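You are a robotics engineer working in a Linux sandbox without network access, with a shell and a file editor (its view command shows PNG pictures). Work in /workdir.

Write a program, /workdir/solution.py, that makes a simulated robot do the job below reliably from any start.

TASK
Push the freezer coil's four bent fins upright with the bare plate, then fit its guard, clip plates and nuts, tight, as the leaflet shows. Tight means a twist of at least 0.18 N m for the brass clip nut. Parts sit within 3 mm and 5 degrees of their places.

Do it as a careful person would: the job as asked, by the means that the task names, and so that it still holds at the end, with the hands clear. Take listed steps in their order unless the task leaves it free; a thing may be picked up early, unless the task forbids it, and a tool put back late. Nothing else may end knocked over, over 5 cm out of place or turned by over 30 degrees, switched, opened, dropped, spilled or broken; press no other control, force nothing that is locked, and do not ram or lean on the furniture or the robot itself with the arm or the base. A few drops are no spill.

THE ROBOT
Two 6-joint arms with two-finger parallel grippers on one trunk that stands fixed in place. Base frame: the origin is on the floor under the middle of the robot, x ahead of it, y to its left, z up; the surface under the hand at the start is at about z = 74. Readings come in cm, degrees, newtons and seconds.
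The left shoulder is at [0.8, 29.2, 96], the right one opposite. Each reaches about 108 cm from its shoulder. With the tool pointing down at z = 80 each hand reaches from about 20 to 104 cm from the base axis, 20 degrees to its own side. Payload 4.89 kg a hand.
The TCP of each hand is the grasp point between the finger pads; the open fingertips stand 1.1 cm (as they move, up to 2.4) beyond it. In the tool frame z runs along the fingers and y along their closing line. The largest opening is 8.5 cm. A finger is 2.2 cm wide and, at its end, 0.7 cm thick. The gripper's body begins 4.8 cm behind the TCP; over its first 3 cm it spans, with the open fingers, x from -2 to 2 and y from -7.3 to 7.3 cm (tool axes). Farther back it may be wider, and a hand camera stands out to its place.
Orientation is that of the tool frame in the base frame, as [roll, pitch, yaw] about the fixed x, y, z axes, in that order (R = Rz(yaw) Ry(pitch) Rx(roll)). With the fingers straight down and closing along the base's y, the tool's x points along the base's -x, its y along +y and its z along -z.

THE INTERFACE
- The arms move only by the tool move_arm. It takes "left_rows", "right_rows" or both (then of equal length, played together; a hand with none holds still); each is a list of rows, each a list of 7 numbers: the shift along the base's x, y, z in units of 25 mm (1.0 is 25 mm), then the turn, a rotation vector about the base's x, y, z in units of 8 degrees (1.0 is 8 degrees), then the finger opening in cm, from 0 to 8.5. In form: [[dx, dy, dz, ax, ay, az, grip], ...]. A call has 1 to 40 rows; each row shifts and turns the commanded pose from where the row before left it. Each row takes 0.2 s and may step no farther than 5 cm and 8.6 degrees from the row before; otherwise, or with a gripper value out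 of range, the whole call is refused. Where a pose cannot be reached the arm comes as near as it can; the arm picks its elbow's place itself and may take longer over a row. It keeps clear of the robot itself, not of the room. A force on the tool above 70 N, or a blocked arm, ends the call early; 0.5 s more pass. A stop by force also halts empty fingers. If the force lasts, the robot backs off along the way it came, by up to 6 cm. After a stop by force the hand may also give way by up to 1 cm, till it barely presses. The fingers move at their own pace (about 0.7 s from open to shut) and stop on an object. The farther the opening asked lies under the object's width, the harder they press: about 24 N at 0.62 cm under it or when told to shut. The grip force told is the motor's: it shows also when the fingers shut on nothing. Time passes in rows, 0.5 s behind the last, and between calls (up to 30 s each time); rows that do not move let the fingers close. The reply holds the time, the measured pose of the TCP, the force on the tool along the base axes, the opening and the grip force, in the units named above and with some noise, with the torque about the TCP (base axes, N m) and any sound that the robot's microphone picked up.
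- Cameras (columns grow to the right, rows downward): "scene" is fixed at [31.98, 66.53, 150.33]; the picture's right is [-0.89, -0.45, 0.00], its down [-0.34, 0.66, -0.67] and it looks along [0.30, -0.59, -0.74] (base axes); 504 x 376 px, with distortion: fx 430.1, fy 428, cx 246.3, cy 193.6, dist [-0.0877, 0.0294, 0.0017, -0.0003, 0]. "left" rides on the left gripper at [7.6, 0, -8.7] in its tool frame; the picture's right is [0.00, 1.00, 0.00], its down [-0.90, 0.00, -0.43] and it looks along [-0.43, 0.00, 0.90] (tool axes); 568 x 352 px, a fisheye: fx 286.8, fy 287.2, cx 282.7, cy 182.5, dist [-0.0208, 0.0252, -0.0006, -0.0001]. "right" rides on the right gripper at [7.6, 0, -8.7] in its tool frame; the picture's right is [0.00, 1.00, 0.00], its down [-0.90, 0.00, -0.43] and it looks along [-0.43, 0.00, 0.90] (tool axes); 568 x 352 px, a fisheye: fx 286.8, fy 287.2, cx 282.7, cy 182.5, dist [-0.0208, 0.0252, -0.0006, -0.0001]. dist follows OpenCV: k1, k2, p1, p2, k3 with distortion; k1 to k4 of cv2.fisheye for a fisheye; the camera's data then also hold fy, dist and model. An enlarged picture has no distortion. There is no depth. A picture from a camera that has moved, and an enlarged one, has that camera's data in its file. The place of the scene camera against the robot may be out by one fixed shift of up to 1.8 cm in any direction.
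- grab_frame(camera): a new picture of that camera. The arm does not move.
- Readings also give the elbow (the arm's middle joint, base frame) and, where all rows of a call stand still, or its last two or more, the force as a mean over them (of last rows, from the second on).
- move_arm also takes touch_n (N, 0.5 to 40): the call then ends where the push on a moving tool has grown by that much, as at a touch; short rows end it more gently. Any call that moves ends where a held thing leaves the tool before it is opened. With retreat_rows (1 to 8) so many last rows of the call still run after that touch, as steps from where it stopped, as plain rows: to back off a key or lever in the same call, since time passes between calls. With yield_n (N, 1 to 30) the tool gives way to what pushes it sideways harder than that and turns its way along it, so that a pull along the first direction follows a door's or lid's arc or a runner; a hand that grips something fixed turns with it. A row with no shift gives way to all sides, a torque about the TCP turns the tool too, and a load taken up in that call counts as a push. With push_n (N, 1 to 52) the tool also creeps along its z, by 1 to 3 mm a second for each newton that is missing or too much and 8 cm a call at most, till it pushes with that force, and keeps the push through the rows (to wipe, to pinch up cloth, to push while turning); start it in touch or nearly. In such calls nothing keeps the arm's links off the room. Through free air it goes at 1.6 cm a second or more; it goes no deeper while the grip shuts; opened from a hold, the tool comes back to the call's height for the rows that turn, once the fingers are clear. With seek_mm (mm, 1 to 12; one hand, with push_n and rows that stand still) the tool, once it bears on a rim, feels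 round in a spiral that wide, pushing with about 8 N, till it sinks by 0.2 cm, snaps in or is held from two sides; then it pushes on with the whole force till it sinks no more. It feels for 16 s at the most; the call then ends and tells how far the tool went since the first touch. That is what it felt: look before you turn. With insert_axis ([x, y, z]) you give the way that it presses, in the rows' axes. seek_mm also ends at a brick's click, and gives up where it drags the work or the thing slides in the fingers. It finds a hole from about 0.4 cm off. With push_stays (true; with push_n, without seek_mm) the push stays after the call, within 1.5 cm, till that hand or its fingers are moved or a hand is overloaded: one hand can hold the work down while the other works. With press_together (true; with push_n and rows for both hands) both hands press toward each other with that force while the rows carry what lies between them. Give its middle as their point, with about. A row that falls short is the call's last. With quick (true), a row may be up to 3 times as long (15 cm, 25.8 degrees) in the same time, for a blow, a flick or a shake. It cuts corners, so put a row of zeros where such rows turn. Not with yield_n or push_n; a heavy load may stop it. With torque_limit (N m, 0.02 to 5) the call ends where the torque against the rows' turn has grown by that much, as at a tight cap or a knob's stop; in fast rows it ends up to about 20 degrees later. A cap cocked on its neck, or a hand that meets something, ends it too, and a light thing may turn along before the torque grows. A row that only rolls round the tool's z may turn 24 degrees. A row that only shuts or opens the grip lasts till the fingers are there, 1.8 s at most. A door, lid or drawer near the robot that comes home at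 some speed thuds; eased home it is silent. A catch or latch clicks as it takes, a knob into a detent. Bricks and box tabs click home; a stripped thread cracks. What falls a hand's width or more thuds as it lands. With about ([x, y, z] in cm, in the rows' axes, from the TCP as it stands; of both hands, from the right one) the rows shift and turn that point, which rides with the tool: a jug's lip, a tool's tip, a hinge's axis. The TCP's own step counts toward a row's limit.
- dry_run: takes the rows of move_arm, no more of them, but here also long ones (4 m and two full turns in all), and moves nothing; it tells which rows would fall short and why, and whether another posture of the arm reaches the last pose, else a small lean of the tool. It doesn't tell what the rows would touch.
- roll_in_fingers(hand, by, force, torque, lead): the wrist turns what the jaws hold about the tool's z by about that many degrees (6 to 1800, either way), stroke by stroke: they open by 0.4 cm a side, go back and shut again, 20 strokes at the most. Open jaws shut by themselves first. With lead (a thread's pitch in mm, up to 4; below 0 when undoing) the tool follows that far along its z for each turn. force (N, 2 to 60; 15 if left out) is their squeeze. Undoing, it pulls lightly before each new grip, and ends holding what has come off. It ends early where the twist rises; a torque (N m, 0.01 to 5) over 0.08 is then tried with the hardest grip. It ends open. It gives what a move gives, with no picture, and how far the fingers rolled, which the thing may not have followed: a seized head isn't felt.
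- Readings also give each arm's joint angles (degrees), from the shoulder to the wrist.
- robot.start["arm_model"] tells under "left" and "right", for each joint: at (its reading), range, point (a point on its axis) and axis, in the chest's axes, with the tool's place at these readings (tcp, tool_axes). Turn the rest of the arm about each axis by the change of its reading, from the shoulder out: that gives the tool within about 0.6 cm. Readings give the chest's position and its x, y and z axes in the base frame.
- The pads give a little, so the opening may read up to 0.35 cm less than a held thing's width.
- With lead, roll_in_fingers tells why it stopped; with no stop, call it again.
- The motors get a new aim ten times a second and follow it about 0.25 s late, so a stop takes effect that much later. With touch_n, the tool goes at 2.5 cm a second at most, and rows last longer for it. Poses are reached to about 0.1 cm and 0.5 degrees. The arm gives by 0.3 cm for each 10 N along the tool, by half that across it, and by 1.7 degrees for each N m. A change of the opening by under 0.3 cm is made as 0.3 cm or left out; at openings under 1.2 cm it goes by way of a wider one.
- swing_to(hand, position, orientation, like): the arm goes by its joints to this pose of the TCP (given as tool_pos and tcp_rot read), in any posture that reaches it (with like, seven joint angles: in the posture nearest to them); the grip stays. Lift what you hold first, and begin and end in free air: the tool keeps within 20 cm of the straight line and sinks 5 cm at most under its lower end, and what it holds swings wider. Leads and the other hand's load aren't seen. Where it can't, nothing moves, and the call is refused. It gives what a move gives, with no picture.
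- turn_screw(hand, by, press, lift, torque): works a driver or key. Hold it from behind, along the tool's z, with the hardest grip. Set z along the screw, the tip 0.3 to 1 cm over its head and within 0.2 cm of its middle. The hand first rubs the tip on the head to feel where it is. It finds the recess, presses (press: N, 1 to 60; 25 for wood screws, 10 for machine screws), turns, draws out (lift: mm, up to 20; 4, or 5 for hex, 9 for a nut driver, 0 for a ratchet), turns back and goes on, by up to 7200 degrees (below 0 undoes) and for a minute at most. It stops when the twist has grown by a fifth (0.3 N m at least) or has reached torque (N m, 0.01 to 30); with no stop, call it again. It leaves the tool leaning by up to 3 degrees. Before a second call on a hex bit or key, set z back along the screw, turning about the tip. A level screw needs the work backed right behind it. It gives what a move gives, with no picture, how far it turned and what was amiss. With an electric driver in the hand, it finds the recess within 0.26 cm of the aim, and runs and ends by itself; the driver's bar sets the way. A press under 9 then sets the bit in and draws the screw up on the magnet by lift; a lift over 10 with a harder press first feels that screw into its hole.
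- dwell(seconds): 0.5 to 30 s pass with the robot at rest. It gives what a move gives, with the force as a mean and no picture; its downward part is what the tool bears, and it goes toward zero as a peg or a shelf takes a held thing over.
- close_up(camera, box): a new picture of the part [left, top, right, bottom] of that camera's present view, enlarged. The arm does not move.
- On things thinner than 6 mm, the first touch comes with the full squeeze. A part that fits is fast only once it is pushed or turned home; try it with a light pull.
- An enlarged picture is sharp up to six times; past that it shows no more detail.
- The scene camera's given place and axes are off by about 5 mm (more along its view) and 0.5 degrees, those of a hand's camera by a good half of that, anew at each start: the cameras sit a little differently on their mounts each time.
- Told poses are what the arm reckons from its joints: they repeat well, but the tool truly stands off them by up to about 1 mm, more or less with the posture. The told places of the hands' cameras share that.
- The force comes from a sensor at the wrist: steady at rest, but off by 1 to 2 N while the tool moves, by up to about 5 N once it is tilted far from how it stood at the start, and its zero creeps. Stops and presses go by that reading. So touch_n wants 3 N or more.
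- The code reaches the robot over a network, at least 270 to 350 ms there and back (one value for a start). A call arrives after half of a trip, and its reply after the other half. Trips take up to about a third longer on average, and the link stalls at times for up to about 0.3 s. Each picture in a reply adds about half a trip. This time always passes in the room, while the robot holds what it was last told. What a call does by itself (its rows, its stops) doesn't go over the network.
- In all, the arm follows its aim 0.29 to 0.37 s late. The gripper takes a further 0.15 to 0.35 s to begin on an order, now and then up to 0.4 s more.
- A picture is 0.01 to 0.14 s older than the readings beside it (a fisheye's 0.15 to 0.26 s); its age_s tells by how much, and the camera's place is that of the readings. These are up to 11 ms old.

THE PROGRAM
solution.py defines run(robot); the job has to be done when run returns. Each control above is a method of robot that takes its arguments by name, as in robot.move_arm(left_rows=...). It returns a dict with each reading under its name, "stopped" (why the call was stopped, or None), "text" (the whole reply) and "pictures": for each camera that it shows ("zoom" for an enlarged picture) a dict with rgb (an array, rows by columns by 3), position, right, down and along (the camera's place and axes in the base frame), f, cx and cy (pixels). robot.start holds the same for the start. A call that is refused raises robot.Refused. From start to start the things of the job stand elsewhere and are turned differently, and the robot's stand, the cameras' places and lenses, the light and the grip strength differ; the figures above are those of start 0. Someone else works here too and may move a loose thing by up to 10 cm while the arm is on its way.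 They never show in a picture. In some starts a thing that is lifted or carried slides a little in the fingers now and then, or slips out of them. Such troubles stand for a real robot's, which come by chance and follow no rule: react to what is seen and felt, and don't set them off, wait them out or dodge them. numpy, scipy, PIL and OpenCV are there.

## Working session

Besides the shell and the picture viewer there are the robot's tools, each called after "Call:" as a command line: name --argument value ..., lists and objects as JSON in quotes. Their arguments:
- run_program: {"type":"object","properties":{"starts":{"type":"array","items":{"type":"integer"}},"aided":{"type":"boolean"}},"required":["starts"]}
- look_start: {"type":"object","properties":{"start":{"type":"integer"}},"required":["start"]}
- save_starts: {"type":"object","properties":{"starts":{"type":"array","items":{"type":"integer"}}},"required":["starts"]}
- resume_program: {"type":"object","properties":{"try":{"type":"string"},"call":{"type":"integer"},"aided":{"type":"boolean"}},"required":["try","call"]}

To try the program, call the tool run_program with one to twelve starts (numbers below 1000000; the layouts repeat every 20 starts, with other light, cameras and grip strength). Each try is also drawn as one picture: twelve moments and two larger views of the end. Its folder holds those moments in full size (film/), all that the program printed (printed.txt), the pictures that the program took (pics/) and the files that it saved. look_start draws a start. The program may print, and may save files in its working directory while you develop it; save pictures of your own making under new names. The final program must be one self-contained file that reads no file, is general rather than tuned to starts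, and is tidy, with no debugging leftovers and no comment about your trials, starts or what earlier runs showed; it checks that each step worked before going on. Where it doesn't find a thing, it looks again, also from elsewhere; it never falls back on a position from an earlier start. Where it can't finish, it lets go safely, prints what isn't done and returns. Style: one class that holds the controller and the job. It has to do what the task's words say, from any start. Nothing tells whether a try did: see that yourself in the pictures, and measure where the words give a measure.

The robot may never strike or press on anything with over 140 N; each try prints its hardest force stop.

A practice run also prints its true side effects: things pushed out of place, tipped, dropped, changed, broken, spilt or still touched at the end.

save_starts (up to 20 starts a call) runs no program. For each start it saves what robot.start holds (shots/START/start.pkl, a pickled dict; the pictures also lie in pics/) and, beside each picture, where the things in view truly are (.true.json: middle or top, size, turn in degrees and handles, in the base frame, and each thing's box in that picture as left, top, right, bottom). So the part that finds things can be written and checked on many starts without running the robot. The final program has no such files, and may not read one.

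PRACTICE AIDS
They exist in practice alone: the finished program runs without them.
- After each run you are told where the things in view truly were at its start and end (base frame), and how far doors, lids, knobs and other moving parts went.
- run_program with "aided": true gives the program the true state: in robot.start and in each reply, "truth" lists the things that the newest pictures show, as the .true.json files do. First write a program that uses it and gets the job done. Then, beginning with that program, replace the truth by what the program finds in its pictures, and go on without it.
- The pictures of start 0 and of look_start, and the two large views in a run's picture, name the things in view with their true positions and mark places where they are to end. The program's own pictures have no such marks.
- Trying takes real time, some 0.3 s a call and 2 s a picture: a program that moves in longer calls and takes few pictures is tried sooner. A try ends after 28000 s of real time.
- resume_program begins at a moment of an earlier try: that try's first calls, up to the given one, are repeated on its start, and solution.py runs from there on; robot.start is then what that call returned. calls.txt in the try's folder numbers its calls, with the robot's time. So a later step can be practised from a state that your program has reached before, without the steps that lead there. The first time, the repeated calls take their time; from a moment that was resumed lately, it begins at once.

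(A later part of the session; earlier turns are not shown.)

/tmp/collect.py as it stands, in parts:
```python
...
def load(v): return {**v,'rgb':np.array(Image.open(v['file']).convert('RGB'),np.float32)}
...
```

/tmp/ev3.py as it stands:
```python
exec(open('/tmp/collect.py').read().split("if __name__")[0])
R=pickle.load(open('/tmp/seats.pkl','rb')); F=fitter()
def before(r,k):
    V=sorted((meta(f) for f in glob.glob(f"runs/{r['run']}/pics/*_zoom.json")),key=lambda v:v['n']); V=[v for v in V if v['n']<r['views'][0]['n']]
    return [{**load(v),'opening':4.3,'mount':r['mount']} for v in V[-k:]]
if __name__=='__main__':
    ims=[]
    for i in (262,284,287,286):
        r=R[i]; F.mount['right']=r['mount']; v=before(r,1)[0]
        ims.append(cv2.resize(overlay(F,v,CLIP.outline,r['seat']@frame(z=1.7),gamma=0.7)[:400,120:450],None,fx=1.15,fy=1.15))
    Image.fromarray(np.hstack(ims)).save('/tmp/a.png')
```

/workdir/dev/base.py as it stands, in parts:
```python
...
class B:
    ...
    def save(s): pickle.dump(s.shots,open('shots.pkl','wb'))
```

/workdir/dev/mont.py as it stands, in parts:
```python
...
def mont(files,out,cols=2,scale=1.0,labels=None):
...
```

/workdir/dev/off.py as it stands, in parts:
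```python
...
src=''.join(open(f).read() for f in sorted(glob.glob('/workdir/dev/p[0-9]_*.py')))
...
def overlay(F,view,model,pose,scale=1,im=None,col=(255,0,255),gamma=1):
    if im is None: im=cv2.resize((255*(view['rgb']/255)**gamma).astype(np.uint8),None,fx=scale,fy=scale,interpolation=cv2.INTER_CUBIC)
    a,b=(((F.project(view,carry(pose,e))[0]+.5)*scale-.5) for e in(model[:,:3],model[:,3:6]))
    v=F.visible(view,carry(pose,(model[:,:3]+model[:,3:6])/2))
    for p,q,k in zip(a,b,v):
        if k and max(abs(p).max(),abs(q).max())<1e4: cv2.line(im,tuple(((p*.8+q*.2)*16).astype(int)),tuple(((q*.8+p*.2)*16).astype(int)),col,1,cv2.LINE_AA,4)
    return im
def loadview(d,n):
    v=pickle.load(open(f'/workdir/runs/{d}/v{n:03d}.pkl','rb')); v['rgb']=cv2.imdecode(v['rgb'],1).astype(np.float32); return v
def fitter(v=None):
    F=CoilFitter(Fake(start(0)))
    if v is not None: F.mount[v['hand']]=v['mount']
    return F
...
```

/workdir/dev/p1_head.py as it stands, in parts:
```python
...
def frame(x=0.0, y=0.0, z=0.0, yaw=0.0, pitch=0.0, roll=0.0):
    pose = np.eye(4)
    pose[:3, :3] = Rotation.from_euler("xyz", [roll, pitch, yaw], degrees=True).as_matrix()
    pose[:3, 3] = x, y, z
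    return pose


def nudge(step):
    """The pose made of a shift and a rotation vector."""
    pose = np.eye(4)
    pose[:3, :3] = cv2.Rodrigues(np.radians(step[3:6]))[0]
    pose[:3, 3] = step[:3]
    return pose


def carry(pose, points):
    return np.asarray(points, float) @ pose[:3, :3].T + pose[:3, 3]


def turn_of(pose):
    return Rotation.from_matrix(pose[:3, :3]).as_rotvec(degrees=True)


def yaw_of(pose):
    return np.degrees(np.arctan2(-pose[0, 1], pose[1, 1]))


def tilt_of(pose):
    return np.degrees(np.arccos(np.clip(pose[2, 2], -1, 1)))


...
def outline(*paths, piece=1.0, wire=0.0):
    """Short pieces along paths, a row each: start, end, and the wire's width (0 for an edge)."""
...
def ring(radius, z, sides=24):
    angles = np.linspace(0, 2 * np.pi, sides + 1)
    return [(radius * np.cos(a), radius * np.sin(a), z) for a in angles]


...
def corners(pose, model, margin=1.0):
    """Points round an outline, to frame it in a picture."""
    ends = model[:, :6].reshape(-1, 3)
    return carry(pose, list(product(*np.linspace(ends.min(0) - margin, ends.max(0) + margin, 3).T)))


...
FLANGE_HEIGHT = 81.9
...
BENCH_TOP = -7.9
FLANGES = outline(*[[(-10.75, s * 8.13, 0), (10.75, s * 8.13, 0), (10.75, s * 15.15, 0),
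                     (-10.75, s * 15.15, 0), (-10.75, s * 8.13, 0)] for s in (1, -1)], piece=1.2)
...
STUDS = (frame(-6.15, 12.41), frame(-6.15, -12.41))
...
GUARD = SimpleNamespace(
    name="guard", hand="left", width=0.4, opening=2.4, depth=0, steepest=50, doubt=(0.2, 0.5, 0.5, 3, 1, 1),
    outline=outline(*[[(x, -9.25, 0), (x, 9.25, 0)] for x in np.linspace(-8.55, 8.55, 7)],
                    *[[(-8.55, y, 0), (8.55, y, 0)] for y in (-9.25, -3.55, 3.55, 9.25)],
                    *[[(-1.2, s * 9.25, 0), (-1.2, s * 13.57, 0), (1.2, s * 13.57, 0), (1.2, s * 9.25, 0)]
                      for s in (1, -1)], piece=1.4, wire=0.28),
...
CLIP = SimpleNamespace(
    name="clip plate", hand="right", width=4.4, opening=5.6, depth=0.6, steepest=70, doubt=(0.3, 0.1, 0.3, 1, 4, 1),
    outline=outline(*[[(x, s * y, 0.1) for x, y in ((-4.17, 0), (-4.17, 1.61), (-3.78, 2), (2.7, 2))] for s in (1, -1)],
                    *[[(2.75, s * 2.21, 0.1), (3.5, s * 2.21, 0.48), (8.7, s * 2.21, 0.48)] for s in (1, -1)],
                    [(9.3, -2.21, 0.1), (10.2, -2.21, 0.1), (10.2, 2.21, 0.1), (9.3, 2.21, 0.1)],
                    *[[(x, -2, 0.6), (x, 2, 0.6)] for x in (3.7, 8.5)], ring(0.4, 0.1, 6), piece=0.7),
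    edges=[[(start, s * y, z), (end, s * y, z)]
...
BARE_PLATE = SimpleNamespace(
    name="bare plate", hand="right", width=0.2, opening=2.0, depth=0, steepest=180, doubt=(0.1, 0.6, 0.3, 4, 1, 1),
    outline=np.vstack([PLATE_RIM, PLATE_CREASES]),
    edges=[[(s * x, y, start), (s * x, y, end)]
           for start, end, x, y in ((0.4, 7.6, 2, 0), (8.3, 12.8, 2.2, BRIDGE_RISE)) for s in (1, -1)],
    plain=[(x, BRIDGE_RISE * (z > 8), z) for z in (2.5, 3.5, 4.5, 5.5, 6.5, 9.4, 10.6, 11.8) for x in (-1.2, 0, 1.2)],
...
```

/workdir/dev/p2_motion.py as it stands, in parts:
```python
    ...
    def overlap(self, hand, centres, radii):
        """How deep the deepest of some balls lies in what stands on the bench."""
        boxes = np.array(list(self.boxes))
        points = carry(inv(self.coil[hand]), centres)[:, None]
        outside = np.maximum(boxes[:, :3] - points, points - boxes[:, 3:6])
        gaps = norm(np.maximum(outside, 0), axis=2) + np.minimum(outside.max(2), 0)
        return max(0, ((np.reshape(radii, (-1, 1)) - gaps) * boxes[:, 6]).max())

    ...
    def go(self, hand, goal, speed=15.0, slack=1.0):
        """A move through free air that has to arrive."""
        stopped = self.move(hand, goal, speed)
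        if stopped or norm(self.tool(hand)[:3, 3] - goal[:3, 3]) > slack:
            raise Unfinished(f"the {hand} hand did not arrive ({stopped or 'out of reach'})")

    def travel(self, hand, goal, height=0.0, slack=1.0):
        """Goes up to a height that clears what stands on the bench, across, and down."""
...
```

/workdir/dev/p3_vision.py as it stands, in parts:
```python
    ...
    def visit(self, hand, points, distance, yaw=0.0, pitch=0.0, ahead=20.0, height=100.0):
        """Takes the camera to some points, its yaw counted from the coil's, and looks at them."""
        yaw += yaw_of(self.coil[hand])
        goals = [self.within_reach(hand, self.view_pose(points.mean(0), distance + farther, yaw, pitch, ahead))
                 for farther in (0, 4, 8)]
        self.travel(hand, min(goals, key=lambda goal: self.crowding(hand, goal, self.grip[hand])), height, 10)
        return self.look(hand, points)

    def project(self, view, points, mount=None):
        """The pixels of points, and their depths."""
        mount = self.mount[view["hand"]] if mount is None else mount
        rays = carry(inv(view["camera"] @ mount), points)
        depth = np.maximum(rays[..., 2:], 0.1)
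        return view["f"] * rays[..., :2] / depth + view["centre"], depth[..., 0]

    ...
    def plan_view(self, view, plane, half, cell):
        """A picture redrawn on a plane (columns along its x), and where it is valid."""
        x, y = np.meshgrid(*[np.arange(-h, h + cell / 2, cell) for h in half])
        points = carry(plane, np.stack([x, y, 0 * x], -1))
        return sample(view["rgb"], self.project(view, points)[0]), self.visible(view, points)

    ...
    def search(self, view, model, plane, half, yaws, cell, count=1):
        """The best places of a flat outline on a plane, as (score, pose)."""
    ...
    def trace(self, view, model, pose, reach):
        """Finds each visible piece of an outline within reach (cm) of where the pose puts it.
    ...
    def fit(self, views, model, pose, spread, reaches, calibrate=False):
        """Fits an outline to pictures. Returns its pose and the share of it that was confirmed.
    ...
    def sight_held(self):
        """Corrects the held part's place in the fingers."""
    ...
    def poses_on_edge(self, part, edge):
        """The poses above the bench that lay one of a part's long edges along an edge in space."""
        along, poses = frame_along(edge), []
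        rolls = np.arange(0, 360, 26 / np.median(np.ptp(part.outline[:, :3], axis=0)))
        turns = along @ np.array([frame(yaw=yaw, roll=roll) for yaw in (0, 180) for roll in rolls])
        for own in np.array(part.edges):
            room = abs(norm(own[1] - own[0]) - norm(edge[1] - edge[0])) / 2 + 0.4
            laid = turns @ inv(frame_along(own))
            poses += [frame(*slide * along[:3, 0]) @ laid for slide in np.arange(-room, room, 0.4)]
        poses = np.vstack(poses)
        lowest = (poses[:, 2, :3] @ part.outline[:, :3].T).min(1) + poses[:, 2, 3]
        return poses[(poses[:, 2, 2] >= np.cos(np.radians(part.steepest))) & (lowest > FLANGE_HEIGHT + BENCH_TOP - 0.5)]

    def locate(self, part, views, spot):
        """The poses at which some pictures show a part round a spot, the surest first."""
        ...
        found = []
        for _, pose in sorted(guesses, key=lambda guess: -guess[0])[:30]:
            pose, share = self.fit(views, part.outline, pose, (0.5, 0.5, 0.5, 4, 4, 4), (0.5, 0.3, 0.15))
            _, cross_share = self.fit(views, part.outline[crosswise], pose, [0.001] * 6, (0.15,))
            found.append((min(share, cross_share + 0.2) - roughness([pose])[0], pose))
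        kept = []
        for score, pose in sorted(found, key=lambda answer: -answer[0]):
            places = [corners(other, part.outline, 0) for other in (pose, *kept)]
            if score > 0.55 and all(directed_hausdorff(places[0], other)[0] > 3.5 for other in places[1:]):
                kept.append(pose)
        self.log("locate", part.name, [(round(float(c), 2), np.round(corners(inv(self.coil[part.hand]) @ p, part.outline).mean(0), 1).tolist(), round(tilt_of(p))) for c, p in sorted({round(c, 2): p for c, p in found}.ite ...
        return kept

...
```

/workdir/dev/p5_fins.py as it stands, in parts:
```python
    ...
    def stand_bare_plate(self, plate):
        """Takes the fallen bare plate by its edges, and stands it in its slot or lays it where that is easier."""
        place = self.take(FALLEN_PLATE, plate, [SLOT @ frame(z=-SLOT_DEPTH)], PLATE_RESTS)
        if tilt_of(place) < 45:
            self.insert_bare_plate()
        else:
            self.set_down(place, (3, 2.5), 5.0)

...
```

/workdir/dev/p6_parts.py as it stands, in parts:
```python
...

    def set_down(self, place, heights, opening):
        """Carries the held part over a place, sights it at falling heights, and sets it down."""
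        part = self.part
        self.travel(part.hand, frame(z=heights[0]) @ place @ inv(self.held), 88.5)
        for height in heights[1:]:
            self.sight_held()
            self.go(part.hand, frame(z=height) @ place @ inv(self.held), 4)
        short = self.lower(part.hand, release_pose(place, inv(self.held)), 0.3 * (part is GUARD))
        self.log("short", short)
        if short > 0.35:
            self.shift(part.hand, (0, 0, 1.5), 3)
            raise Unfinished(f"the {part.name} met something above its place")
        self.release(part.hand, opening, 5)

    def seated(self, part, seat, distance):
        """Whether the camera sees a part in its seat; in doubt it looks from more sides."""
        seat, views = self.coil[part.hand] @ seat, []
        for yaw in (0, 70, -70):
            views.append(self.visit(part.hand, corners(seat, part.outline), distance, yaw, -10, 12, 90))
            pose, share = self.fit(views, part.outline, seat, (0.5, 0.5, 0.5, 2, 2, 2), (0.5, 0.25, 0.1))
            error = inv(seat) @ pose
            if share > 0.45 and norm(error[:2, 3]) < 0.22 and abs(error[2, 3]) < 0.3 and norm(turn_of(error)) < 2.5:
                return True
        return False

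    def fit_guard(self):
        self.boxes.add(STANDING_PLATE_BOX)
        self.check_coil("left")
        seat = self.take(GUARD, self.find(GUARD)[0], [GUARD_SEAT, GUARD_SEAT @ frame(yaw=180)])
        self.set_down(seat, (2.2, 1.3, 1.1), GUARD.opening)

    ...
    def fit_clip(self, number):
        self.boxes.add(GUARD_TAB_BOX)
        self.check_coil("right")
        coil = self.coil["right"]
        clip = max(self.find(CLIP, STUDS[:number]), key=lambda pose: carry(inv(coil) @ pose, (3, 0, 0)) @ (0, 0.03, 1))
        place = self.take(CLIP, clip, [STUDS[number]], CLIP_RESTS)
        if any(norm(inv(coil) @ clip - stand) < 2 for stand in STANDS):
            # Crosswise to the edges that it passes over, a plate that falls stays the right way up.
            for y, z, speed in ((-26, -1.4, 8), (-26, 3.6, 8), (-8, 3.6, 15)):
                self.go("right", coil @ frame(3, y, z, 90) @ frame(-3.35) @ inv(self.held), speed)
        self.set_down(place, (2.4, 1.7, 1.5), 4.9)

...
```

View /tmp/a.png

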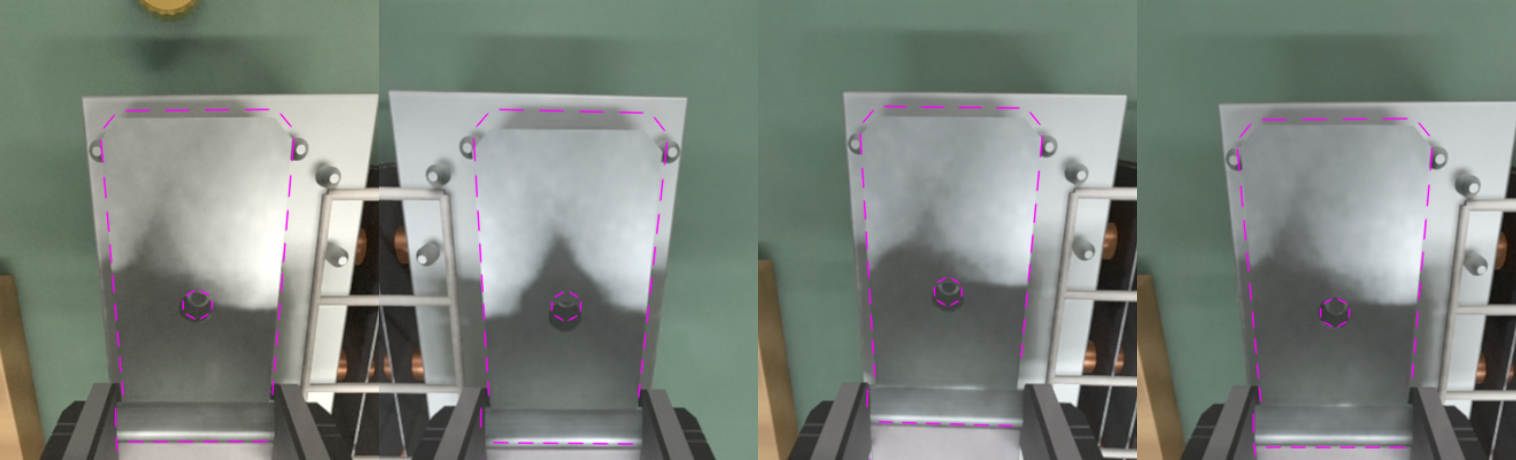

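```bash
cd /workdir && cat > /tmp/ev4.py <<'E'
exec(open('/tmp/ev3.py').read().split("if __name__=='__main__':\n    ims")[0])
H=[]
for i,r in enumerate(R):
    try: V=before(r,2)
    except Exception: continue
    if len(V)<2: continue
    t=[(inv(r['seat'])@v['tool']) for v in V]
    if all(abs(a[1,3])<0.8 and 2<a[0,3]<5 and 3<a[2,3]<5.6 and tilt_of(a)>170 for a in t):
        H.append(dict(i=i,run=r['run'],seat=r['seat'],mount=r['mount'],views=[{**v,'rgb':v['rgb'].astype(np.uint8)} for v in V]))
pickle.dump(H,open('/tmp/held.pkl','wb')); print(len(H))
ims=[]
for h in H:
    v={**h['views'][1]}; v['rgb']=v['rgb'].astype(np.float32); F.mount['right']=h['mount']
    im=F.plan_view(v,h['seat']@frame(0,0,1.8,90)@frame(roll=180),(0.6,5.0),0.04)[0]; ims.append((255*(im/255)**0.6).astype(np.uint8))
n=50; ims=ims[-3*n:]
Image.fromarray(np.vstack([np.hstack(ims[k:k+n]) for k in range(0,len(ims),n)])).save('/tmp/a.png')
E
timeout 500 python3 /tmp/ev4.py
```

```text
121Traceback (most recent call last):
  File "/tmp/ev4.py", line 16, in <module>
    Image.fromarray(np.vstack([np.hstack(ims[k:k+n]) for k in range(0,len(ims),n)])).save('/tmp/a.png')
                    ~~~~~~~~~^^^^^^^^^^^^^^^^^^^^^^^^^^^^^^^^^^^^^^^^^^^^^^^^^^^^^^
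    return _nx.concatenate(arrs, 0, dtype=dtype, casting=casting)
           ~~~~~~~~~~~~~~~^^^^^^^^^^^^^^^^^^^^^^^^^^^^^^^^^^^^^^^
ValueError: all the input array dimensions except for the concatenation axis must match exactly, but along dimension 1, the array at index 0 has size 1550 and the array at index 2 has size 651
```

```bash
cd /workdir && cat > /tmp/h0.py <<'E'
exec(open('/tmp/collect.py').read().split("if __name__")[0])
H=pickle.load(open('/tmp/held.pkl','rb')); F=fitter()
for h in H:
    for v in h['views']: v['rgb']=v['rgb'].astype(np.float32)
E
cat > /tmp/h1.py <<'E'
exec(open('/tmp/h0.py').read())
ims=[]
for h in H[-100:]:
    F.mount['right']=h['mount']
    im=F.plan_view(h['views'][1],h['seat']@frame(0,0,1.8,90)@frame(roll=180),(0.6,5.0),0.04)[0]; im=(255*(im/255)**0.6).astype(np.uint8)
    for x in (-4.17,-0.4,0.4,2.75): im[int(round((x+5)/0.04)),:3]=(255,0,255)
    ims.append(im)
n=50
Image.fromarray(np.vstack([np.hstack(ims[k:k+n]) for k in range(0,len(ims),n)])).save('/tmp/a.png')
E
python3 /tmp/h1.py
```

```text
(no output)
```

View /tmp/a.png

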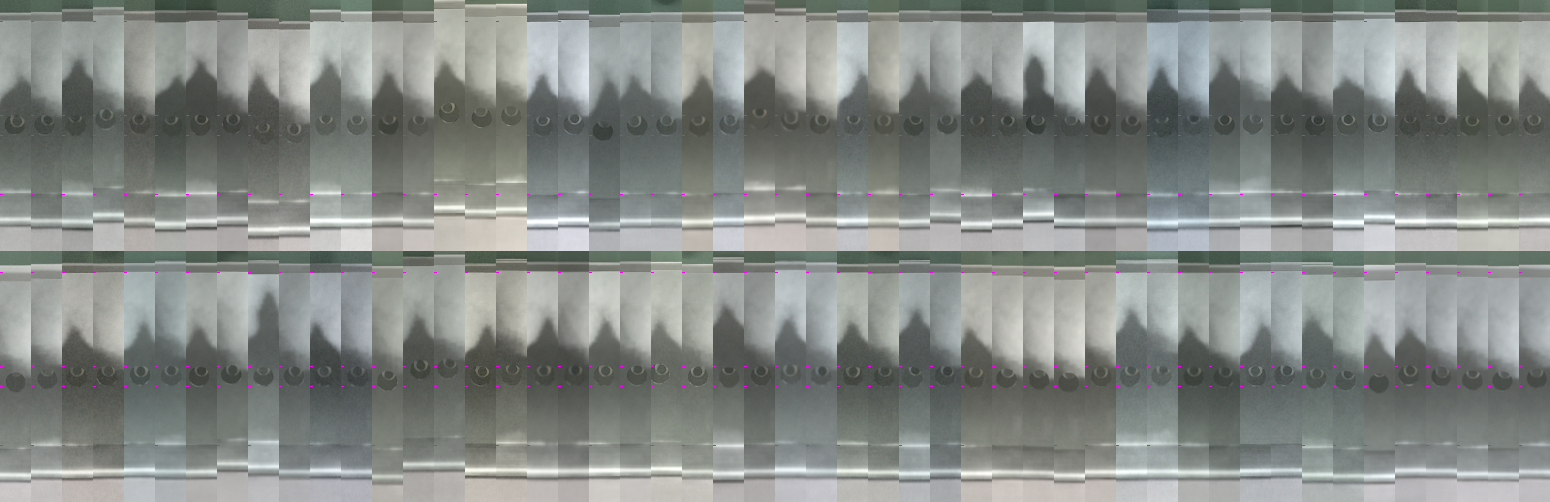

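```bash
cd /workdir && cat > /tmp/h2.py <<'E'
exec(open('/tmp/h0.py').read())
HOLE=outline(ring(0.4,0),piece=0.1)
O=CLIP.outline; cross=(O[:,2]==0.6)&(O[:,5]==0.6); hole=norm(O[:,:2],axis=1)<0.5
NOPAD=O[~cross]
FOLD=np.vstack([NOPAD,outline([(2.75,-1.8,0.1),(2.75,1.8,0.1)],piece=0.7)])
def old(v,p,M=O): return F.fit([v],M,p,CLIP.doubt,(0.5,0.25,0.1))
def centre(v,p,cell=0.04):
    sc,q=F.search(v,HOLE,p@frame(z=0.1),(0.7,0.3),[0],cell)[0]; return q@frame(z=-0.1),sc
def A(v,p): return centre(v,old(v,p)[0])
def B(v,p,M=O):
    p,sc=centre(v,old(v,p,M)[0]); p,sh=F.fit([v],M,p,(0.05,0.05,0.3,1,4,1),(0.15,0.1)); return centre(v,p)
methods={'old':old,'nopad':lambda v,p:old(v,p,NOPAD),'fold':lambda v,p:old(v,p,FOLD),'A':A,'B':B,'Bfold':lambda v,p:B(v,p,FOLD),'Afold':lambda v,p:centre(v,old(v,p,FOLD)[0])}
def one(k):
    h=H[k]; rng=np.random.default_rng(k); F.mount['right']=h['mount']; out={}
    v1=h['views'][1]; held=inv(v1['camera'])@centre(v1,h['seat']@frame(z=1.7))[0]
    starts=[held@frame(3.35)@nudge(rng.normal(0,1,6)*[.12,.04,.06,.3,1.2,.3])@frame(-3.35) for _ in range(3)]
    for name,m in methods.items():
        out[name]=[(inv(h['seat'])@v1['camera']@inv(v['camera'])@m(v,v['camera']@s)[0]) for v in h['views'] for s in starts]
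    return out
if __name__=='__main__':
    with Pool() as p: X=p.map(one,range(len(H)))
    ref=np.array([np.median([p[:3,3] for p in x['Bfold']],0) for x in X]); pickle.dump(X,open('/tmp/X.pkl','wb'))
    print('ref',np.percentile(ref,[2,25,50,75,98],axis=0).T)
    for name in methods:
        e=np.array([[p[:3,3] for p in x[name]] for x in X])-ref[:,None]
        print(name,'x',np.percentile(e[...,0],[0,1,5,50,95,99,100]),'z',np.percentile(e[...,2],[1,50,99]),'bad %.3f'%(abs(e[...,0])>0.12).mean())
E
OMP_NUM_THREADS=1 timeout 550 python3 /tmp/h2.py
```

```text
ref [[-0.78 -0.39 -0.13 -0.03  0.17]
 [-0.27 -0.09 -0.04  0.02  0.21]
 [ 1.6   1.68  1.73  1.8   2.1 ]]
old x [-0.49 -0.33 -0.24  0.07  0.53  0.72  0.74] z [-0.41 -0.02  0.32] bad 0.481
nopad x [-0.5  -0.33 -0.22  0.05  0.52  0.72  0.73] z [-0.38 -0.02  0.37] bad 0.481
fold x [-0.35 -0.26 -0.12  0.06  0.53  0.72  0.84] z [-0.35 -0.    0.43] bad 0.461
A x [-0.98 -0.85 -0.4   0.01  0.44  0.65  0.69] z [-0.41 -0.02  0.31] bad 0.444
B x [-1.46 -1.04 -0.65  0.    0.44  0.65  0.69] z [-0.46 -0.01  0.33] bad 0.467
Bfold x [-1.29 -0.84 -0.52  0.    0.41  0.65  0.69] z [-0.36  0.    0.59] bad 0.448
Afold x [-1.01 -0.67 -0.38  0.    0.42  0.65  0.69] z [-0.35 -0.    0.44] bad 0.434
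```

```bash
cd /workdir && cat > /tmp/h3.py <<'E'
exec(open('/tmp/h2.py').read().split("if __name__")[0])
ims=[]
for h in H[-48:]:
    F.mount['right']=h['mount']; v=h['views'][1]; P=h['seat']@frame(z=1.7); q,sc=centre(v,P)
    plane=P@frame(0,0,0.1,90)@frame(roll=180)
    im=F.plan_view(v,plane,(0.9,1.0),0.02)[0]; im=np.clip((im-np.median(im))*4+128,0,255).astype(np.uint8).copy()
    c=(carry(inv(plane),q[:3,3])[:2]+(0.9,1.0))/0.02; cv2.drawMarker(im,tuple(np.rint(c).astype(int)),(255,0,255),0,5); cv2.putText(im,'%.2f'%sc,(0,98),0,.35,(255,255,0)); ims.append(im)
n=16
Image.fromarray(np.vstack([np.hstack(ims[k:k+n]) for k in range(0,len(ims),n)])).save('/tmp/a.png')
E
python3 /tmp/h3.py
```

```text
(no output)
```

View /tmp/a.png

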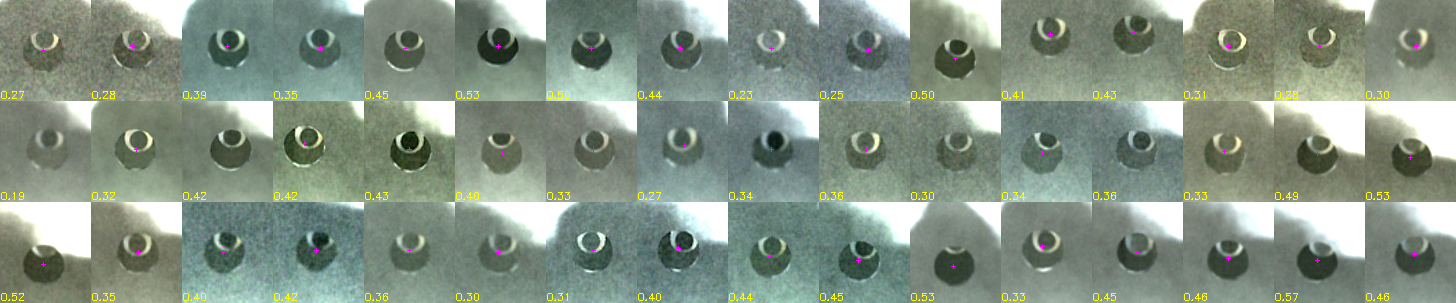

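```bash
cd /workdir && cat > /tmp/h3.py <<'E'
exec(open('/tmp/h2.py').read().split("if __name__")[0])
ims=[]
for h in H[-32:]:
    F.mount['right']=h['mount']; v,v1=h['views']; P=v['camera']@inv(v1['camera'])@centre(v1,h['seat']@frame(z=1.7))[0]; q,sc=centre(v,P)
    plane=P@frame(0,0,0.1,90)@frame(roll=180)
    im=F.plan_view(v,plane,(0.9,1.0),0.02)[0]; im=np.clip((im-np.median(im))*4+128,0,255).astype(np.uint8).copy()
    c=(carry(inv(plane),q[:3,3])[:2]+(0.9,1.0))/0.02; cv2.drawMarker(im,tuple(np.rint(c).astype(int)),(255,0,255),0,5); cv2.putText(im,'%.2f'%sc,(0,98),0,.35,(255,255,0)); ims.append(im)
n=16
Image.fromarray(np.vstack([np.hstack(ims[k:k+n]) for k in range(0,len(ims),n)])).save('/tmp/a.png')
X=pickle.load(open('/tmp/X.pkl','rb'))
for x in X[-4:]: print(np.array([p[0,3] for p in x['old']]),np.array([p[0,3] for p in x['A']]))
E
python3 /tmp/h3.py
```

```text
[-0.08 -0.07 -0.07 -0.22  0.11  0.11] [-0.08 -0.07 -0.07  0.02  0.07  0.07]
[-0.08 -0.08 -0.08  0.19  0.19  0.19] [-0.4  -0.4  -0.4   0.15  0.15  0.15]
[-0.04  0.06 -0.04 -0.24  0.23 -0.21] [0.16 0.06 0.16 0.16 0.19 0.03]
[-0.05 -0.05 -0.05 -0.28 -0.3   0.21] [ 0.02  0.03  0.03 -0.16  0.02  0.17]
```

View /tmp/a.png

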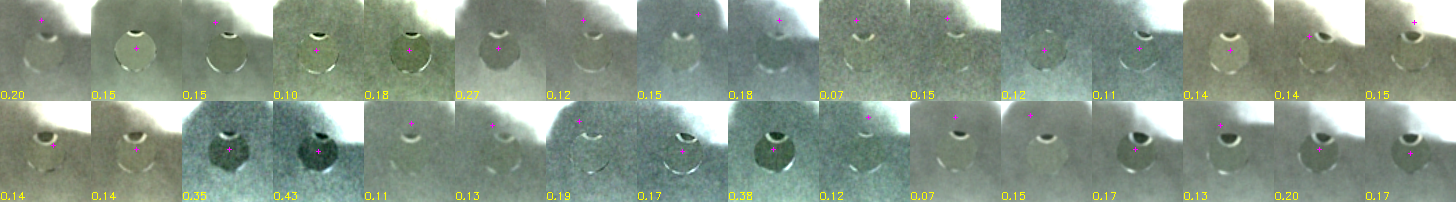

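```bash
cd /workdir && cat > /tmp/h4.py <<'E'
exec(open('/tmp/h2.py').read().split("if __name__")[0])
R=pickle.load(open('/tmp/seats.pkl','rb'))
def X(*e): return np.vstack([NOPAD,outline(*[[(x,-2,z),(x,2,z)] for x,z in e],piece=0.7)])
M={'old':O,'nopad':NOPAD,'fold':X((2.78,.1)),'fold+9.3':X((2.78,.1),(9.3,.1)),'f+8.7+9.3':X((2.78,.1),(8.72,.48),(9.3,.1)),'f+8.7':X((2.78,.1),(8.72,.48))}
def seat(i):
    r=R[i]; F.mount['right']=r['mount']; v=load(r['views'][0]); out={}
    c,sh=F.fit([v],FLANGES,r['seat']@inv(STUDS[r['k']]),(.5,.5,.001,.001,.001,.5),(.6,.3,.15,.1)); S=c@STUDS[r['k']]
    for n,m in M.items():
        p,sh=F.fit([v],m,S,(.5,.5,.5,2,2,2),(.5,.25,.1)); e=inv(S)@p
        out[n]=[sh,norm(e[:2,3]),e[2,3],norm(turn_of(e)),turn_of(e)[1]]
    return out
def held(k):
    h=H[k]; rng=np.random.default_rng(k); F.mount['right']=h['mount']; v=h['views'][1]
    P=centre(v,h['seat']@frame(z=1.7))[0]@frame(0.04); out={}
    S=[P@frame(3.35)@nudge(rng.normal(0,1,6)*[.03,.04,.12,.3,1.2,.3])@frame(-3.35) for _ in range(4)]
    w=dict(v); w['rgb']=v['rgb'].copy(); y=int(F.project(v,carry(P,[(-4.36,0,.1)]))[0][0,1]); w['rgb'][:y]=w['rgb'][y]
    for n,m in M.items():
        out[n]=[]
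        for s in S:
            p,sh=F.fit([w],m,s,CLIP.doubt,(.5,.25,.1)); e=inv(P)@p; out[n].append([sh,e[0,3],e[2,3],turn_of(e)[1]])
    return out
if __name__=='__main__':
    with Pool() as p: A=p.map(seat,range(len(R))); B=p.map(held,range(len(H)))
    ok={n:np.array([a[n][0]>.45 and a[n][1]<.22 and abs(a[n][2])<.3 and a[n][3]<2.5 for a in A]) for n in M}
    pos=np.any(list(ok.values()),0); print(pos.sum(),'of',len(pos),'known bad accepted',[i for i in (262,263,264,284,287,288) if pos[i]])
    for n in M:
        a=np.array([x[n] for x in A]); b=np.array([x[n] for x in B])
        print(n,'missed',np.where(pos&~ok[n])[0],'share',np.percentile(a[pos,0],[0,5,50]),'xy',np.percentile(a[pos,1],[95,100]),'z',np.percentile(a[pos,2],[0,50,100]),'pitch',np.percentile(a[pos,4],[0,5,50,95,100]))
        print('     held share',np.percentile(b[...,0],[0,5,50]),'x',np.percentile(b[...,1],[1,50,99]),'z',np.percentile(b[...,2],[1,50,99]),'pitch',np.percentile(b[...,3],[1,10,50,90,99]),'ptp pitch',np.percentile(np.ptp(b[...,3],axis=1),[50,90,100]))
E
OMP_NUM_THREADS=1 timeout 570 python3 /tmp/h4.py
```

```text
233 of 292 known bad accepted []
old missed [ 20  48  92  94 100 127 133 188 245 247 285 286 290] share [0.48 0.61 0.67] xy [0.13 0.33] z [-0.19  0.11  0.84] pitch [-7.76 -2.62 -0.44  0.52  2.11]
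     held share [0.51 0.6  0.78] x [-0.06  0.01  0.15] z [-0.34 -0.01  0.39] pitch [-1.98 -0.45  0.02  1.43  4.29] ptp pitch [0.05 3.72 5.78]
nopad missed [  6   8  16  27  29  33  57  76  80  87  88  92  93 100 102 147 148 153 161 173 175 176 179 182 188 194 217 218 229 234 237 239 254 261 266 268 285] share [0.55 0.68 0.76] xy [0.13 0.35] z [-0.18 -0.03  0.72] pitch [-3.65  0.13  1.69  2.74  3.14]
     held share [0.41 0.58 0.73] x [-0.07  0.    0.12] z [-0.28 -0.02  0.52] pitch [-2.53 -0.23  0.96  4.29  6.24] ptp pitch [ 2.75  5.42 12.44]
fold missed [  8  14  16  79  92  93 162 170 173 179 192 229 234 235 236 237 239] share [0.53 0.7  0.77] xy [0.13 0.33] z [-0.42 -0.06  0.07] pitch [-0.93 -0.21  1.55  2.36  2.7 ]
     held share [0.45 0.56 0.77] x [-0.08 -0.    0.14] z [-0.31 -0.02  0.6 ] pitch [-1.42 -0.26  0.95  4.8   6.  ] ptp pitch [0.89 5.54 8.41]
fold+9.3 missed [  8   9  79  92 140 149 178 179 192 234 259] share [0.47 0.7  0.79] xy [0.13 0.39] z [-0.3  -0.08  0.03] pitch [-2.11 -0.03  1.79  2.4   2.83]
     held share [0.43 0.62 0.81] x [-0.05  0.01  0.15] z [-0.4  -0.04  0.61] pitch [-1.05 -0.29  0.25  1.15  4.12] ptp pitch [0.03 1.31 7.52]
f+8.7+9.3 missed [  8   9  93 140 149 178 179 192 229 234 235 259] share [0.56 0.74 0.81] xy [0.12 0.19] z [-0.23 -0.08  0.03] pitch [-1.68  0.73  1.79  2.47  2.83]
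     held share [0.47 0.65 0.82] x [-0.06  0.01  0.15] z [-0.4  -0.04  0.62] pitch [-1.05 -0.37  0.12  0.93  2.98] ptp pitch [0.03 0.82 5.95]
f+8.7 missed [  8   9  14  15  33  35  93 132 140 173 175 178 179 192 194 229 231 249 251 259] share [0.49 0.62 0.79] xy [0.13 0.23] z [-0.22 -0.07  0.5 ] pitch [-5.16 -1.16  1.71  2.44  2.86]
     held share [0.43 0.6  0.8 ] x [-0.06  0.01  0.14] z [-0.4  -0.04  0.61] pitch [-1.26 -0.54 -0.04  0.96  5.4 ] ptp pitch [0.03 2.97 6.3 ]
```

```bash
cd /workdir && cat > /tmp/h5.py <<'E'
exec(open('/tmp/h4.py').read().split("if __name__=='__main__':\n    with Pool() as p: A")[0])
m=M['f+8.7+9.3']
def res(i):
    r=R[i]; F.mount['right']=r['mount']; v=load(r['views'][0])
    c,sh=F.fit([v],FLANGES,r['seat']@inv(STUDS[r['k']]),(.5,.5,.001,.001,.001,.5),(.6,.3,.15,.1)); S=c@STUDS[r['k']]
    p,sh=F.fit([v],m,S,(.3,.3,.001,.001,.001,1),(.25,.1))
    if sh<0.6: return None
    mid,pix,nor,con=F.trace(v,m,p,0.12)
    if len(mid)<len(m): return None
    q,d=F.project(v,carry(p,mid)); along=abs(m[:,3]-m[:,0])>abs(m[:,4]-m[:,1]); u=np.where(along[:,None],[0,1,0],[1,0,0])*np.where(along,np.sign(mid[:,1]),1)[:,None]
    g=((F.project(v,carry(p,mid+0.01*u))[0]-q)*nor).sum(1)/0.01
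    return np.where(con>8,((pix-q)*nor).sum(1)/g,np.nan)
if __name__=='__main__':
    with Pool() as p: E=np.array([e for e in p.map(res,range(len(R))) if e is not None])
    mid=(m[:,:3]+m[:,3:6])/2; along=abs(m[:,3]-m[:,0])>abs(m[:,4]-m[:,1]); print(len(E))
    for a in (1,0):
        for x in np.unique(mid[along==a,0].round(1)):
            e=E[:,(along==a)&(mid[:,0].round(1)==x)]; print('side' if a else 'cross',x,np.nanpercentile(e,[25,50,75]).round(3).tolist(),'seen %.2f'%np.isfinite(e).mean(),end=' | ')
        print()
E
OMP_NUM_THREADS=1 timeout 570 python3 /tmp/h5.py
```

```text
79
side -4.0 [-0.026, -0.015, -0.009] seen 0.99 | side -3.4 [0.002, 0.005, 0.01] seen 0.98 | side -2.7 [0.004, 0.006, 0.008] seen 0.99 | side -2.0 [0.005, 0.007, 0.009] seen 0.99 | side -1.3 [0.004, 0.006, 0.008] seen 0.99 | side -0.5 [0.005, 0.007, 0.009] seen 0.99 | side -0.0 [-0.067, -0.037, -0.007] seen 0.99 | side 0.2 [0.004, 0.006, 0.008] seen 0.99 | side 0.9 [0.004, 0.006, 0.008] seen 0.99 | side 1.6 [0.004, 0.006, 0.008] seen 0.99 | side 2.3 [0.005, 0.007, 0.01] seen 0.99 | side 3.1 [-0.008, -0.005, -0.002] seen 0.94 | side 3.9 [-0.052, -0.023, -0.007] seen 0.98 | side 4.6 [-0.067, -0.049, -0.024] seen 0.98 | side 5.4 [-0.046, -0.028, -0.016] seen 1.00 | side 6.1 [-0.042, -0.037, -0.03] seen 1.00 | side 6.8 [-0.05, -0.041, -0.036] seen 1.00 | side 7.6 [-0.05, -0.043, -0.035] seen 1.00 | side 8.3 [-0.048, -0.041, -0.035] seen 1.00 | side 9.8 [0.008, 0.023, 0.073] seen 0.87 | 
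cross -4.2 [0.003, 0.008, 0.017] seen 0.97 | cross -0.3 [-0.036, -0.0, 0.04] seen 0.99 | cross 0.3 [-0.054, -0.013, 0.013] seen 0.97 | cross 2.8 [0.0, 0.006, 0.018] seen 0.98 | cross 8.7 [-0.088, -0.076, -0.062] seen 1.00 | cross 9.3 [-0.108, -0.099, -0.081] seen 1.00 | cross 10.2 [0.007, 0.015, 0.024] seen 0.29 | 
```

```bash
cd /workdir && cat > /tmp/newm.py <<'E'
def build(w,cross): return outline(*[[(x, s * y, 0.1) for x, y in ((-4.17, 0), (-4.17, 1.61), (-3.78, 2), (2.7, 2))] for s in (1, -1)],
                    *[[(2.75, s * 2.21, 0.1), (3.5, s * w, 0.48), (8.65, s * w, 0.48)] for s in (1, -1)],
                    [(9.3, -2.21, 0.1), (10.2, -2.21, 0.1), (10.2, 2.21, 0.1), (9.3, 2.21, 0.1)],
                    *[[(x, -2, z), (x, 2, z)] for x,z in cross], ring(0.4, 0.1, 6), piece=0.7)
NEW=build(2.18,((2.78,.1),(8.65,.48),(9.2,.1)))
NEW2=build(2.18,((2.78,.1),(3.58,.48),(8.65,.48),(9.2,.1)))
E
sed "s/^def seat(i):/exec(open('\/tmp\/newm.py').read()); M={'old':O,'new':NEW,'new2':NEW2}\ndef seat(i):/" /tmp/h4.py > /tmp/h6.py; OMP_NUM_THREADS=1 timeout 570 python3 /tmp/h6.py
cat > /tmp/h7.py <<'E'
exec(open('/workdir/dev/off.py').read()); exec(open('/tmp/newm.py').read())
import re,ast
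from multiprocessing import Pool
C=[]
for f in sorted(glob.glob('runs/0[1-3]*/log.txt')):
    L=[l for l in open(f) if 'LOCATE clip' in l]
    for l in L[:7]: a,b=re.findall(r'\[[^]]*\]',l)[:2]; C.append((f.split('/')[1],ast.literal_eval(a),np.array(ast.literal_eval(b))))
def one(c):
    V=[loadview(c[0],n) for n in c[1]]; F=fitter(V[0]); F.coil['right']=V[0]['coil']; out={}
    for n,m in (('old',CLIP.outline),('new',NEW),('new2',NEW2)):
        sc=[]; F.log=lambda *a: sc.append(a[2])
        P=F.locate(SimpleNamespace(**{**vars(CLIP),'outline':m}),V,c[2]); out[n]=(P,sc[0][0][0] if sc[0] else 0)
    return out
if __name__=='__main__':
    print(len(C),flush=True)
    with Pool() as p: X=p.map(one,C,1)
    pickle.dump((C,X),open('/tmp/loc.pkl','wb'))
    for n in ('old','new','new2'): print(n,sum(len(x[n][0]) for x in X),np.percentile([x[n][1] for x in X if x['old'][0]],[0,5,25,50]))
    for i,(c,x) in enumerate(zip(C,X)):
        if any(len(x[n][0])!=len(x['old'][0]) or any(min(norm(p-q) for q in x[n][0])>0.3 for p in x['old'][0]) for n in ('new','new2')): print(i,c[0],c[1][0],[(len(P),s) for P,s in x.values()])
E
OMP_NUM_THREADS=1 timeout 3000 python3 /tmp/h7.py
```

```text
234 of 292 known bad accepted []
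old missed [ 20  48  92  94 100 127 133 188 215 245 247 285 286 290] share [0.48 0.61 0.67] xy [0.14 0.33] z [-0.19  0.11  0.84] pitch [-7.76 -2.61 -0.43  0.53  2.11]
     held share [0.51 0.6  0.78] x [-0.06  0.01  0.15] z [-0.34 -0.01  0.39] pitch [-1.98 -0.45  0.02  1.43  4.29] ptp pitch [0.05 3.72 5.78]
new missed [170] share [0.56 0.75 0.82] xy [0.12 0.22] z [-0.2  -0.01  0.07] pitch [-2.62 -0.45  0.29  0.93  1.27]
     held share [0.39 0.68 0.86] x [-0.06  0.01  0.14] z [-0.39 -0.04  0.62] pitch [-1.65 -0.57 -0.21  0.58  3.94] ptp pitch [0.03 0.81 4.5 ]
new2 missed [ 59  92  93 120] share [0.51 0.7  0.78] xy [0.12 0.27] z [-0.1  -0.01  0.34] pitch [-1.89 -1.11  0.26  1.16  2.3 ]
     held share [0.44 0.67 0.86] x [-0.06  0.01  0.15] z [-0.36 -0.03  0.53] pitch [-1.47 -0.56 -0.18  0.55  3.54] ptp pitch [0.02 1.37 8.08]
77
old 101 [0.76 0.79 0.82 0.93]
new 110 [0.7  0.73 0.82 0.91]
new2 109 [0.67 0.72 0.77 0.87]
2 018_start71 59 [(1, 0.94), (2, 0.97), (1, 0.95)]
29 030_start209 38 [(1, 0.93), (2, 0.81), (2, 0.83)]
31 030_start209 48 [(1, 0.95), (2, 0.95), (2, 0.93)]
35 035_start209 23 [(1, 0.82), (2, 0.73), (2, 0.74)]
36 035_start209 28 [(1, 0.82), (2, 0.73), (2, 0.72)]
37 035_start209 33 [(1, 0.82), (2, 0.73), (2, 0.73)]
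38 035_start209 38 [(1, 0.82), (2, 0.71), (2, 0.73)]
39 035_start209 43 [(1, 0.82), (2, 0.73), (2, 0.75)]
40 035_start209 48 [(1, 0.82), (2, 0.73), (2, 0.73)]
```

```bash
cd /workdir && cat > /tmp/h8.py <<'E'
exec(open('/workdir/dev/off.py').read()); exec(open('/tmp/newm.py').read())
C,X=pickle.load(open('/tmp/loc.pkl','rb')); ims=[]
for i in (2,29,31,35):
    c=C[i]; V=[loadview(c[0],n) for n in c[1]]; F=fitter(V[0]); F.coil['right']=V[0]['coil']; F.log=lambda *a: print(i,a[2])
    P=F.locate(SimpleNamespace(**{**vars(CLIP),'outline':NEW}),V,c[2]); im=None
    for p,col in zip(P,((255,0,255),(0,255,255))): im=overlay(F,V[2],NEW,p,im=im,col=col); print('   ',(inv(F.coil['right'])@p)[:3,3],round(yaw_of(p)),round(tilt_of(p)))
    ims.append(im)
mont(ims,'/tmp/a.png',4,0.68)
E
timeout 200 python3 /tmp/h8.py
```

```text
2 [(0.97, [3.0, -30.5, -3.9], 0), (0.56, [-5.3, -12.6, 10.8], 56), (0.35, [-14.6, -17.7, -3.2], 56), (0.32, [-4.6, -11.3, 0.4], 5), (0.3, [12.5, -14.0, 7.7], 43)]
    [ -0.04 -30.5   -4.2 ] -9 0
    [ -3.5  -13.83  12.95] 157 56
29 [(0.81, [6.1, -26.4, -6.7], 0), (0.59, [21.6, -4.8, 2.7], 60), (0.3, [-0.7, -27.1, -5.7], 19), (0.29, [6.4, -34.2, -8.0], 10), (0.28, [6.4, -34.1, -7.5], 7)]
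    [  3.08 -26.74  -6.98] 0 0
    [22.38 -1.9   2.5 ] -106 60
31 [(0.95, [6.4, -25.7, -6.7], 3), (0.6, [21.6, -4.8, 2.7], 60), (0.33, [6.5, -34.0, -7.1], 7), (0.32, [10.1, -29.1, -7.5], 8), (0.29, [10.3, -22.3, -6.9], 7)]
    [  3.35 -25.71  -6.82] -6 3
    [22.39 -1.86  2.46] -106 60
35 [(0.73, [4.0, -24.9, -6.7], 1), (0.72, [4.0, -24.9, -6.7], 0), (0.71, [4.0, -24.9, -6.7], 0), (0.69, [4.0, -24.9, -6.6], 4), (0.63, [4.0, -24.9, -6.5], 5)]
    [  1.03 -24.75  -7.01] -9 1
    [22.43 -1.88  2.54] -106 60
```

```bash
cd /workdir && cp -r dev /tmp/dev_bak6 && python3 - <<'E'
def sub(p,a,b):
    s=open(p).read(); assert s.count(a)==1,a; open(p,'w').write(s.replace(a,b))
h='dev/p1_head.py'
sub(h,"(3.5, s * 2.21, 0.48), (8.7, s * 2.21, 0.48)]","(3.5, s * 2.18, 0.48), (8.65, s * 2.18, 0.48)]")
sub(h,"*[[(x, -2, 0.6), (x, 2, 0.6)] for x in (3.7, 8.5)], ring(0.4, 0.1, 6), piece=0.7),",
 "*[[(x, -2, z), (x, 2, z)] for x, z in ((2.78, 0.1), (8.65, 0.48), (9.2, 0.1))],\n                    ring(0.4, 0.1, 6), piece=0.7),")
v='dev/p3_vision.py'
sub(v,'''"""The poses above the bench that lay''','''"""The poses at resting heights that lay''')
sub(v,'''.min(1) + poses[:, 2, 3]
        return poses[(poses[:, 2, 2] >= np.cos(np.radians(part.steepest))) & (lowest > FLANGE_HEIGHT + BENCH_TOP - 0.5)]''',
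'''.min(1) + poses[:, 2, 3] - FLANGE_HEIGHT
        return poses[(poses[:, 2, 2] >= np.cos(np.radians(part.steepest))) & (lowest > BENCH_TOP - 0.5) & (lowest < 3)]''')
sub(v,'''            if score > 0.55 and all(directed_hausdorff(places[0], other)[0] > 3.5 for other in places[1:]):
''','''            apart = all(directed_hausdorff(places[0], other)[0] > 3.5 for other in places[1:])
            # What lies deep in something else, like a drawing on the leaflet, is not a loose part.
            if score > 0.55 and apart and self.overlap(part.hand, [places[0].mean(0)], 0) < 1.5:
''')
p='dev/p6_parts.py'
sub(p,'''    def set_down(self, place, heights, opening):
        """Carries the held part over a place, sights it at falling heights, and sets it down."""
        part = self.part
        self.travel(part.hand, frame(z=heights[0]) @ place @ inv(self.held), 88.5)
        for height in heights[1:]:
            self.sight_held()
            self.go(part.hand, frame(z=height) @ place @ inv(self.held), 4)
''','''    def set_down(self, place, stops, opening):
        """Carries the held part to a place by some stops (ahead, above), sighting it on the way, and sets it down."""
        part = self.part
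        first, *later = (frame(ahead, 0, above) @ place for ahead, above in stops)
        self.travel(part.hand, first @ inv(self.held), 88.5)
        for stop in later:
            self.sight_held()
            self.go(part.hand, stop @ inv(self.held), 4)
''')
sub(p,"self.set_down(seat, (2.2, 1.3, 1.1), GUARD.opening)","self.set_down(seat, [(0, 2.2), (0, 1.3), (0, 1.1)], GUARD.opening)")
sub(p,"        self.set_down(place, (2.4, 1.7, 1.5), 4.9)","        # Short of its place, the plate's end shows against the board and hides the flange's edge.\n        self.set_down(place, [(-1.4, 2.4), (-1.2, 2.0), (0, 1.7)], 4.9)")
sub(p,'''        for yaw in (0, 70, -70):
            views.append(self.visit(part.hand, corners(seat, part.outline), distance, yaw, -10, 12, 90))''',
'''        for yaw, pitch in ((0, -10), (70, 8), (-70, 8)):
            views.append(self.visit(part.hand, corners(seat, part.outline), distance, yaw, pitch, 12, 90))''')
sub('dev/p5_fins.py',"self.set_down(place, (3, 2.5), 5.0)","self.set_down(place, [(0, 3), (0, 2.5)], 5.0)")
E
cat > /tmp/h9.py <<'E'
exec(open('/workdir/dev/off.py').read())
import re,ast
from multiprocessing import Pool
C=[]
for f in sorted(glob.glob('runs/0[1-3]*/log.txt')):
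    for name,k in (('clip',7),('guard',2),('bare',3)):
        for l in [l for l in open(f) if 'LOCATE '+name in l][:k]: a,b=re.findall(r'\[[^]]*\]',l)[:2]; C.append((f.split('/')[1],ast.literal_eval(a),np.array(ast.literal_eval(b)),name,int(l.split()[-2])))
exec(compile(src.replace("if score > 0.55 and apart and self.overlap(part.hand, [places[0].mean(0)], 0) < 1.5:","if apart and self.overlap(part.hand, [places[0].mean(0)], 0) < 1.5 and not self.sc.append(score) and score > 0.55:"),'c','exec'))
def one(c):
    V=[loadview(c[0],n) for n in c[1]]; F=fitter(V[0]); F.coil[V[0]['hand']]=V[0]['coil']; F.log=lambda *a: 0; F.sc=[]
    return F.locate({'clip':CLIP,'guard':GUARD,'bare':BARE_PLATE}[c[3]],V,c[2]),F.sc
if __name__=='__main__':
    with Pool() as p: X=p.map(one,C,1)
    for n in ('clip','guard','bare'):
        s=np.sort(np.concatenate([x[1] for c,x in zip(C,X) if c[3]==n])); print(n,(s>.55).sum(),'best rejected',s[s<=.55][-6:],'worst kept',s[s>.55][:6])
    for c,x in zip(C,X):
        if len(x[0])!=c[4]: print(c[0],c[1],c[3],c[4],np.array(x[1][:3]))
E
OMP_NUM_THREADS=1 timeout 570 python3 /tmp/h9.py
```

```text
clip 104 best rejected [0.41 0.41 0.42 0.44 0.44 0.47] worst kept [0.56 0.58 0.64 0.66 0.66 0.7 ]
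guard 60 best rejected [0.52 0.52 0.53 0.53 0.53 0.54] worst kept [0.55 0.56 0.57 0.57 0.57 0.57]
bare 48 best rejected [0.44 0.46 0.46 0.47 0.51 0.52] worst kept [0.56 0.57 0.57 0.6  0.6  0.63]
025_start107 [58, 59, 60] clip 1 [0.94 0.56 0.35]
025_start125 [49, 50, 51] clip 2 [0.96 0.92 0.66]
037_start228 [50, 51, 52] clip 1 [0.91 0.58 0.4 ]
```

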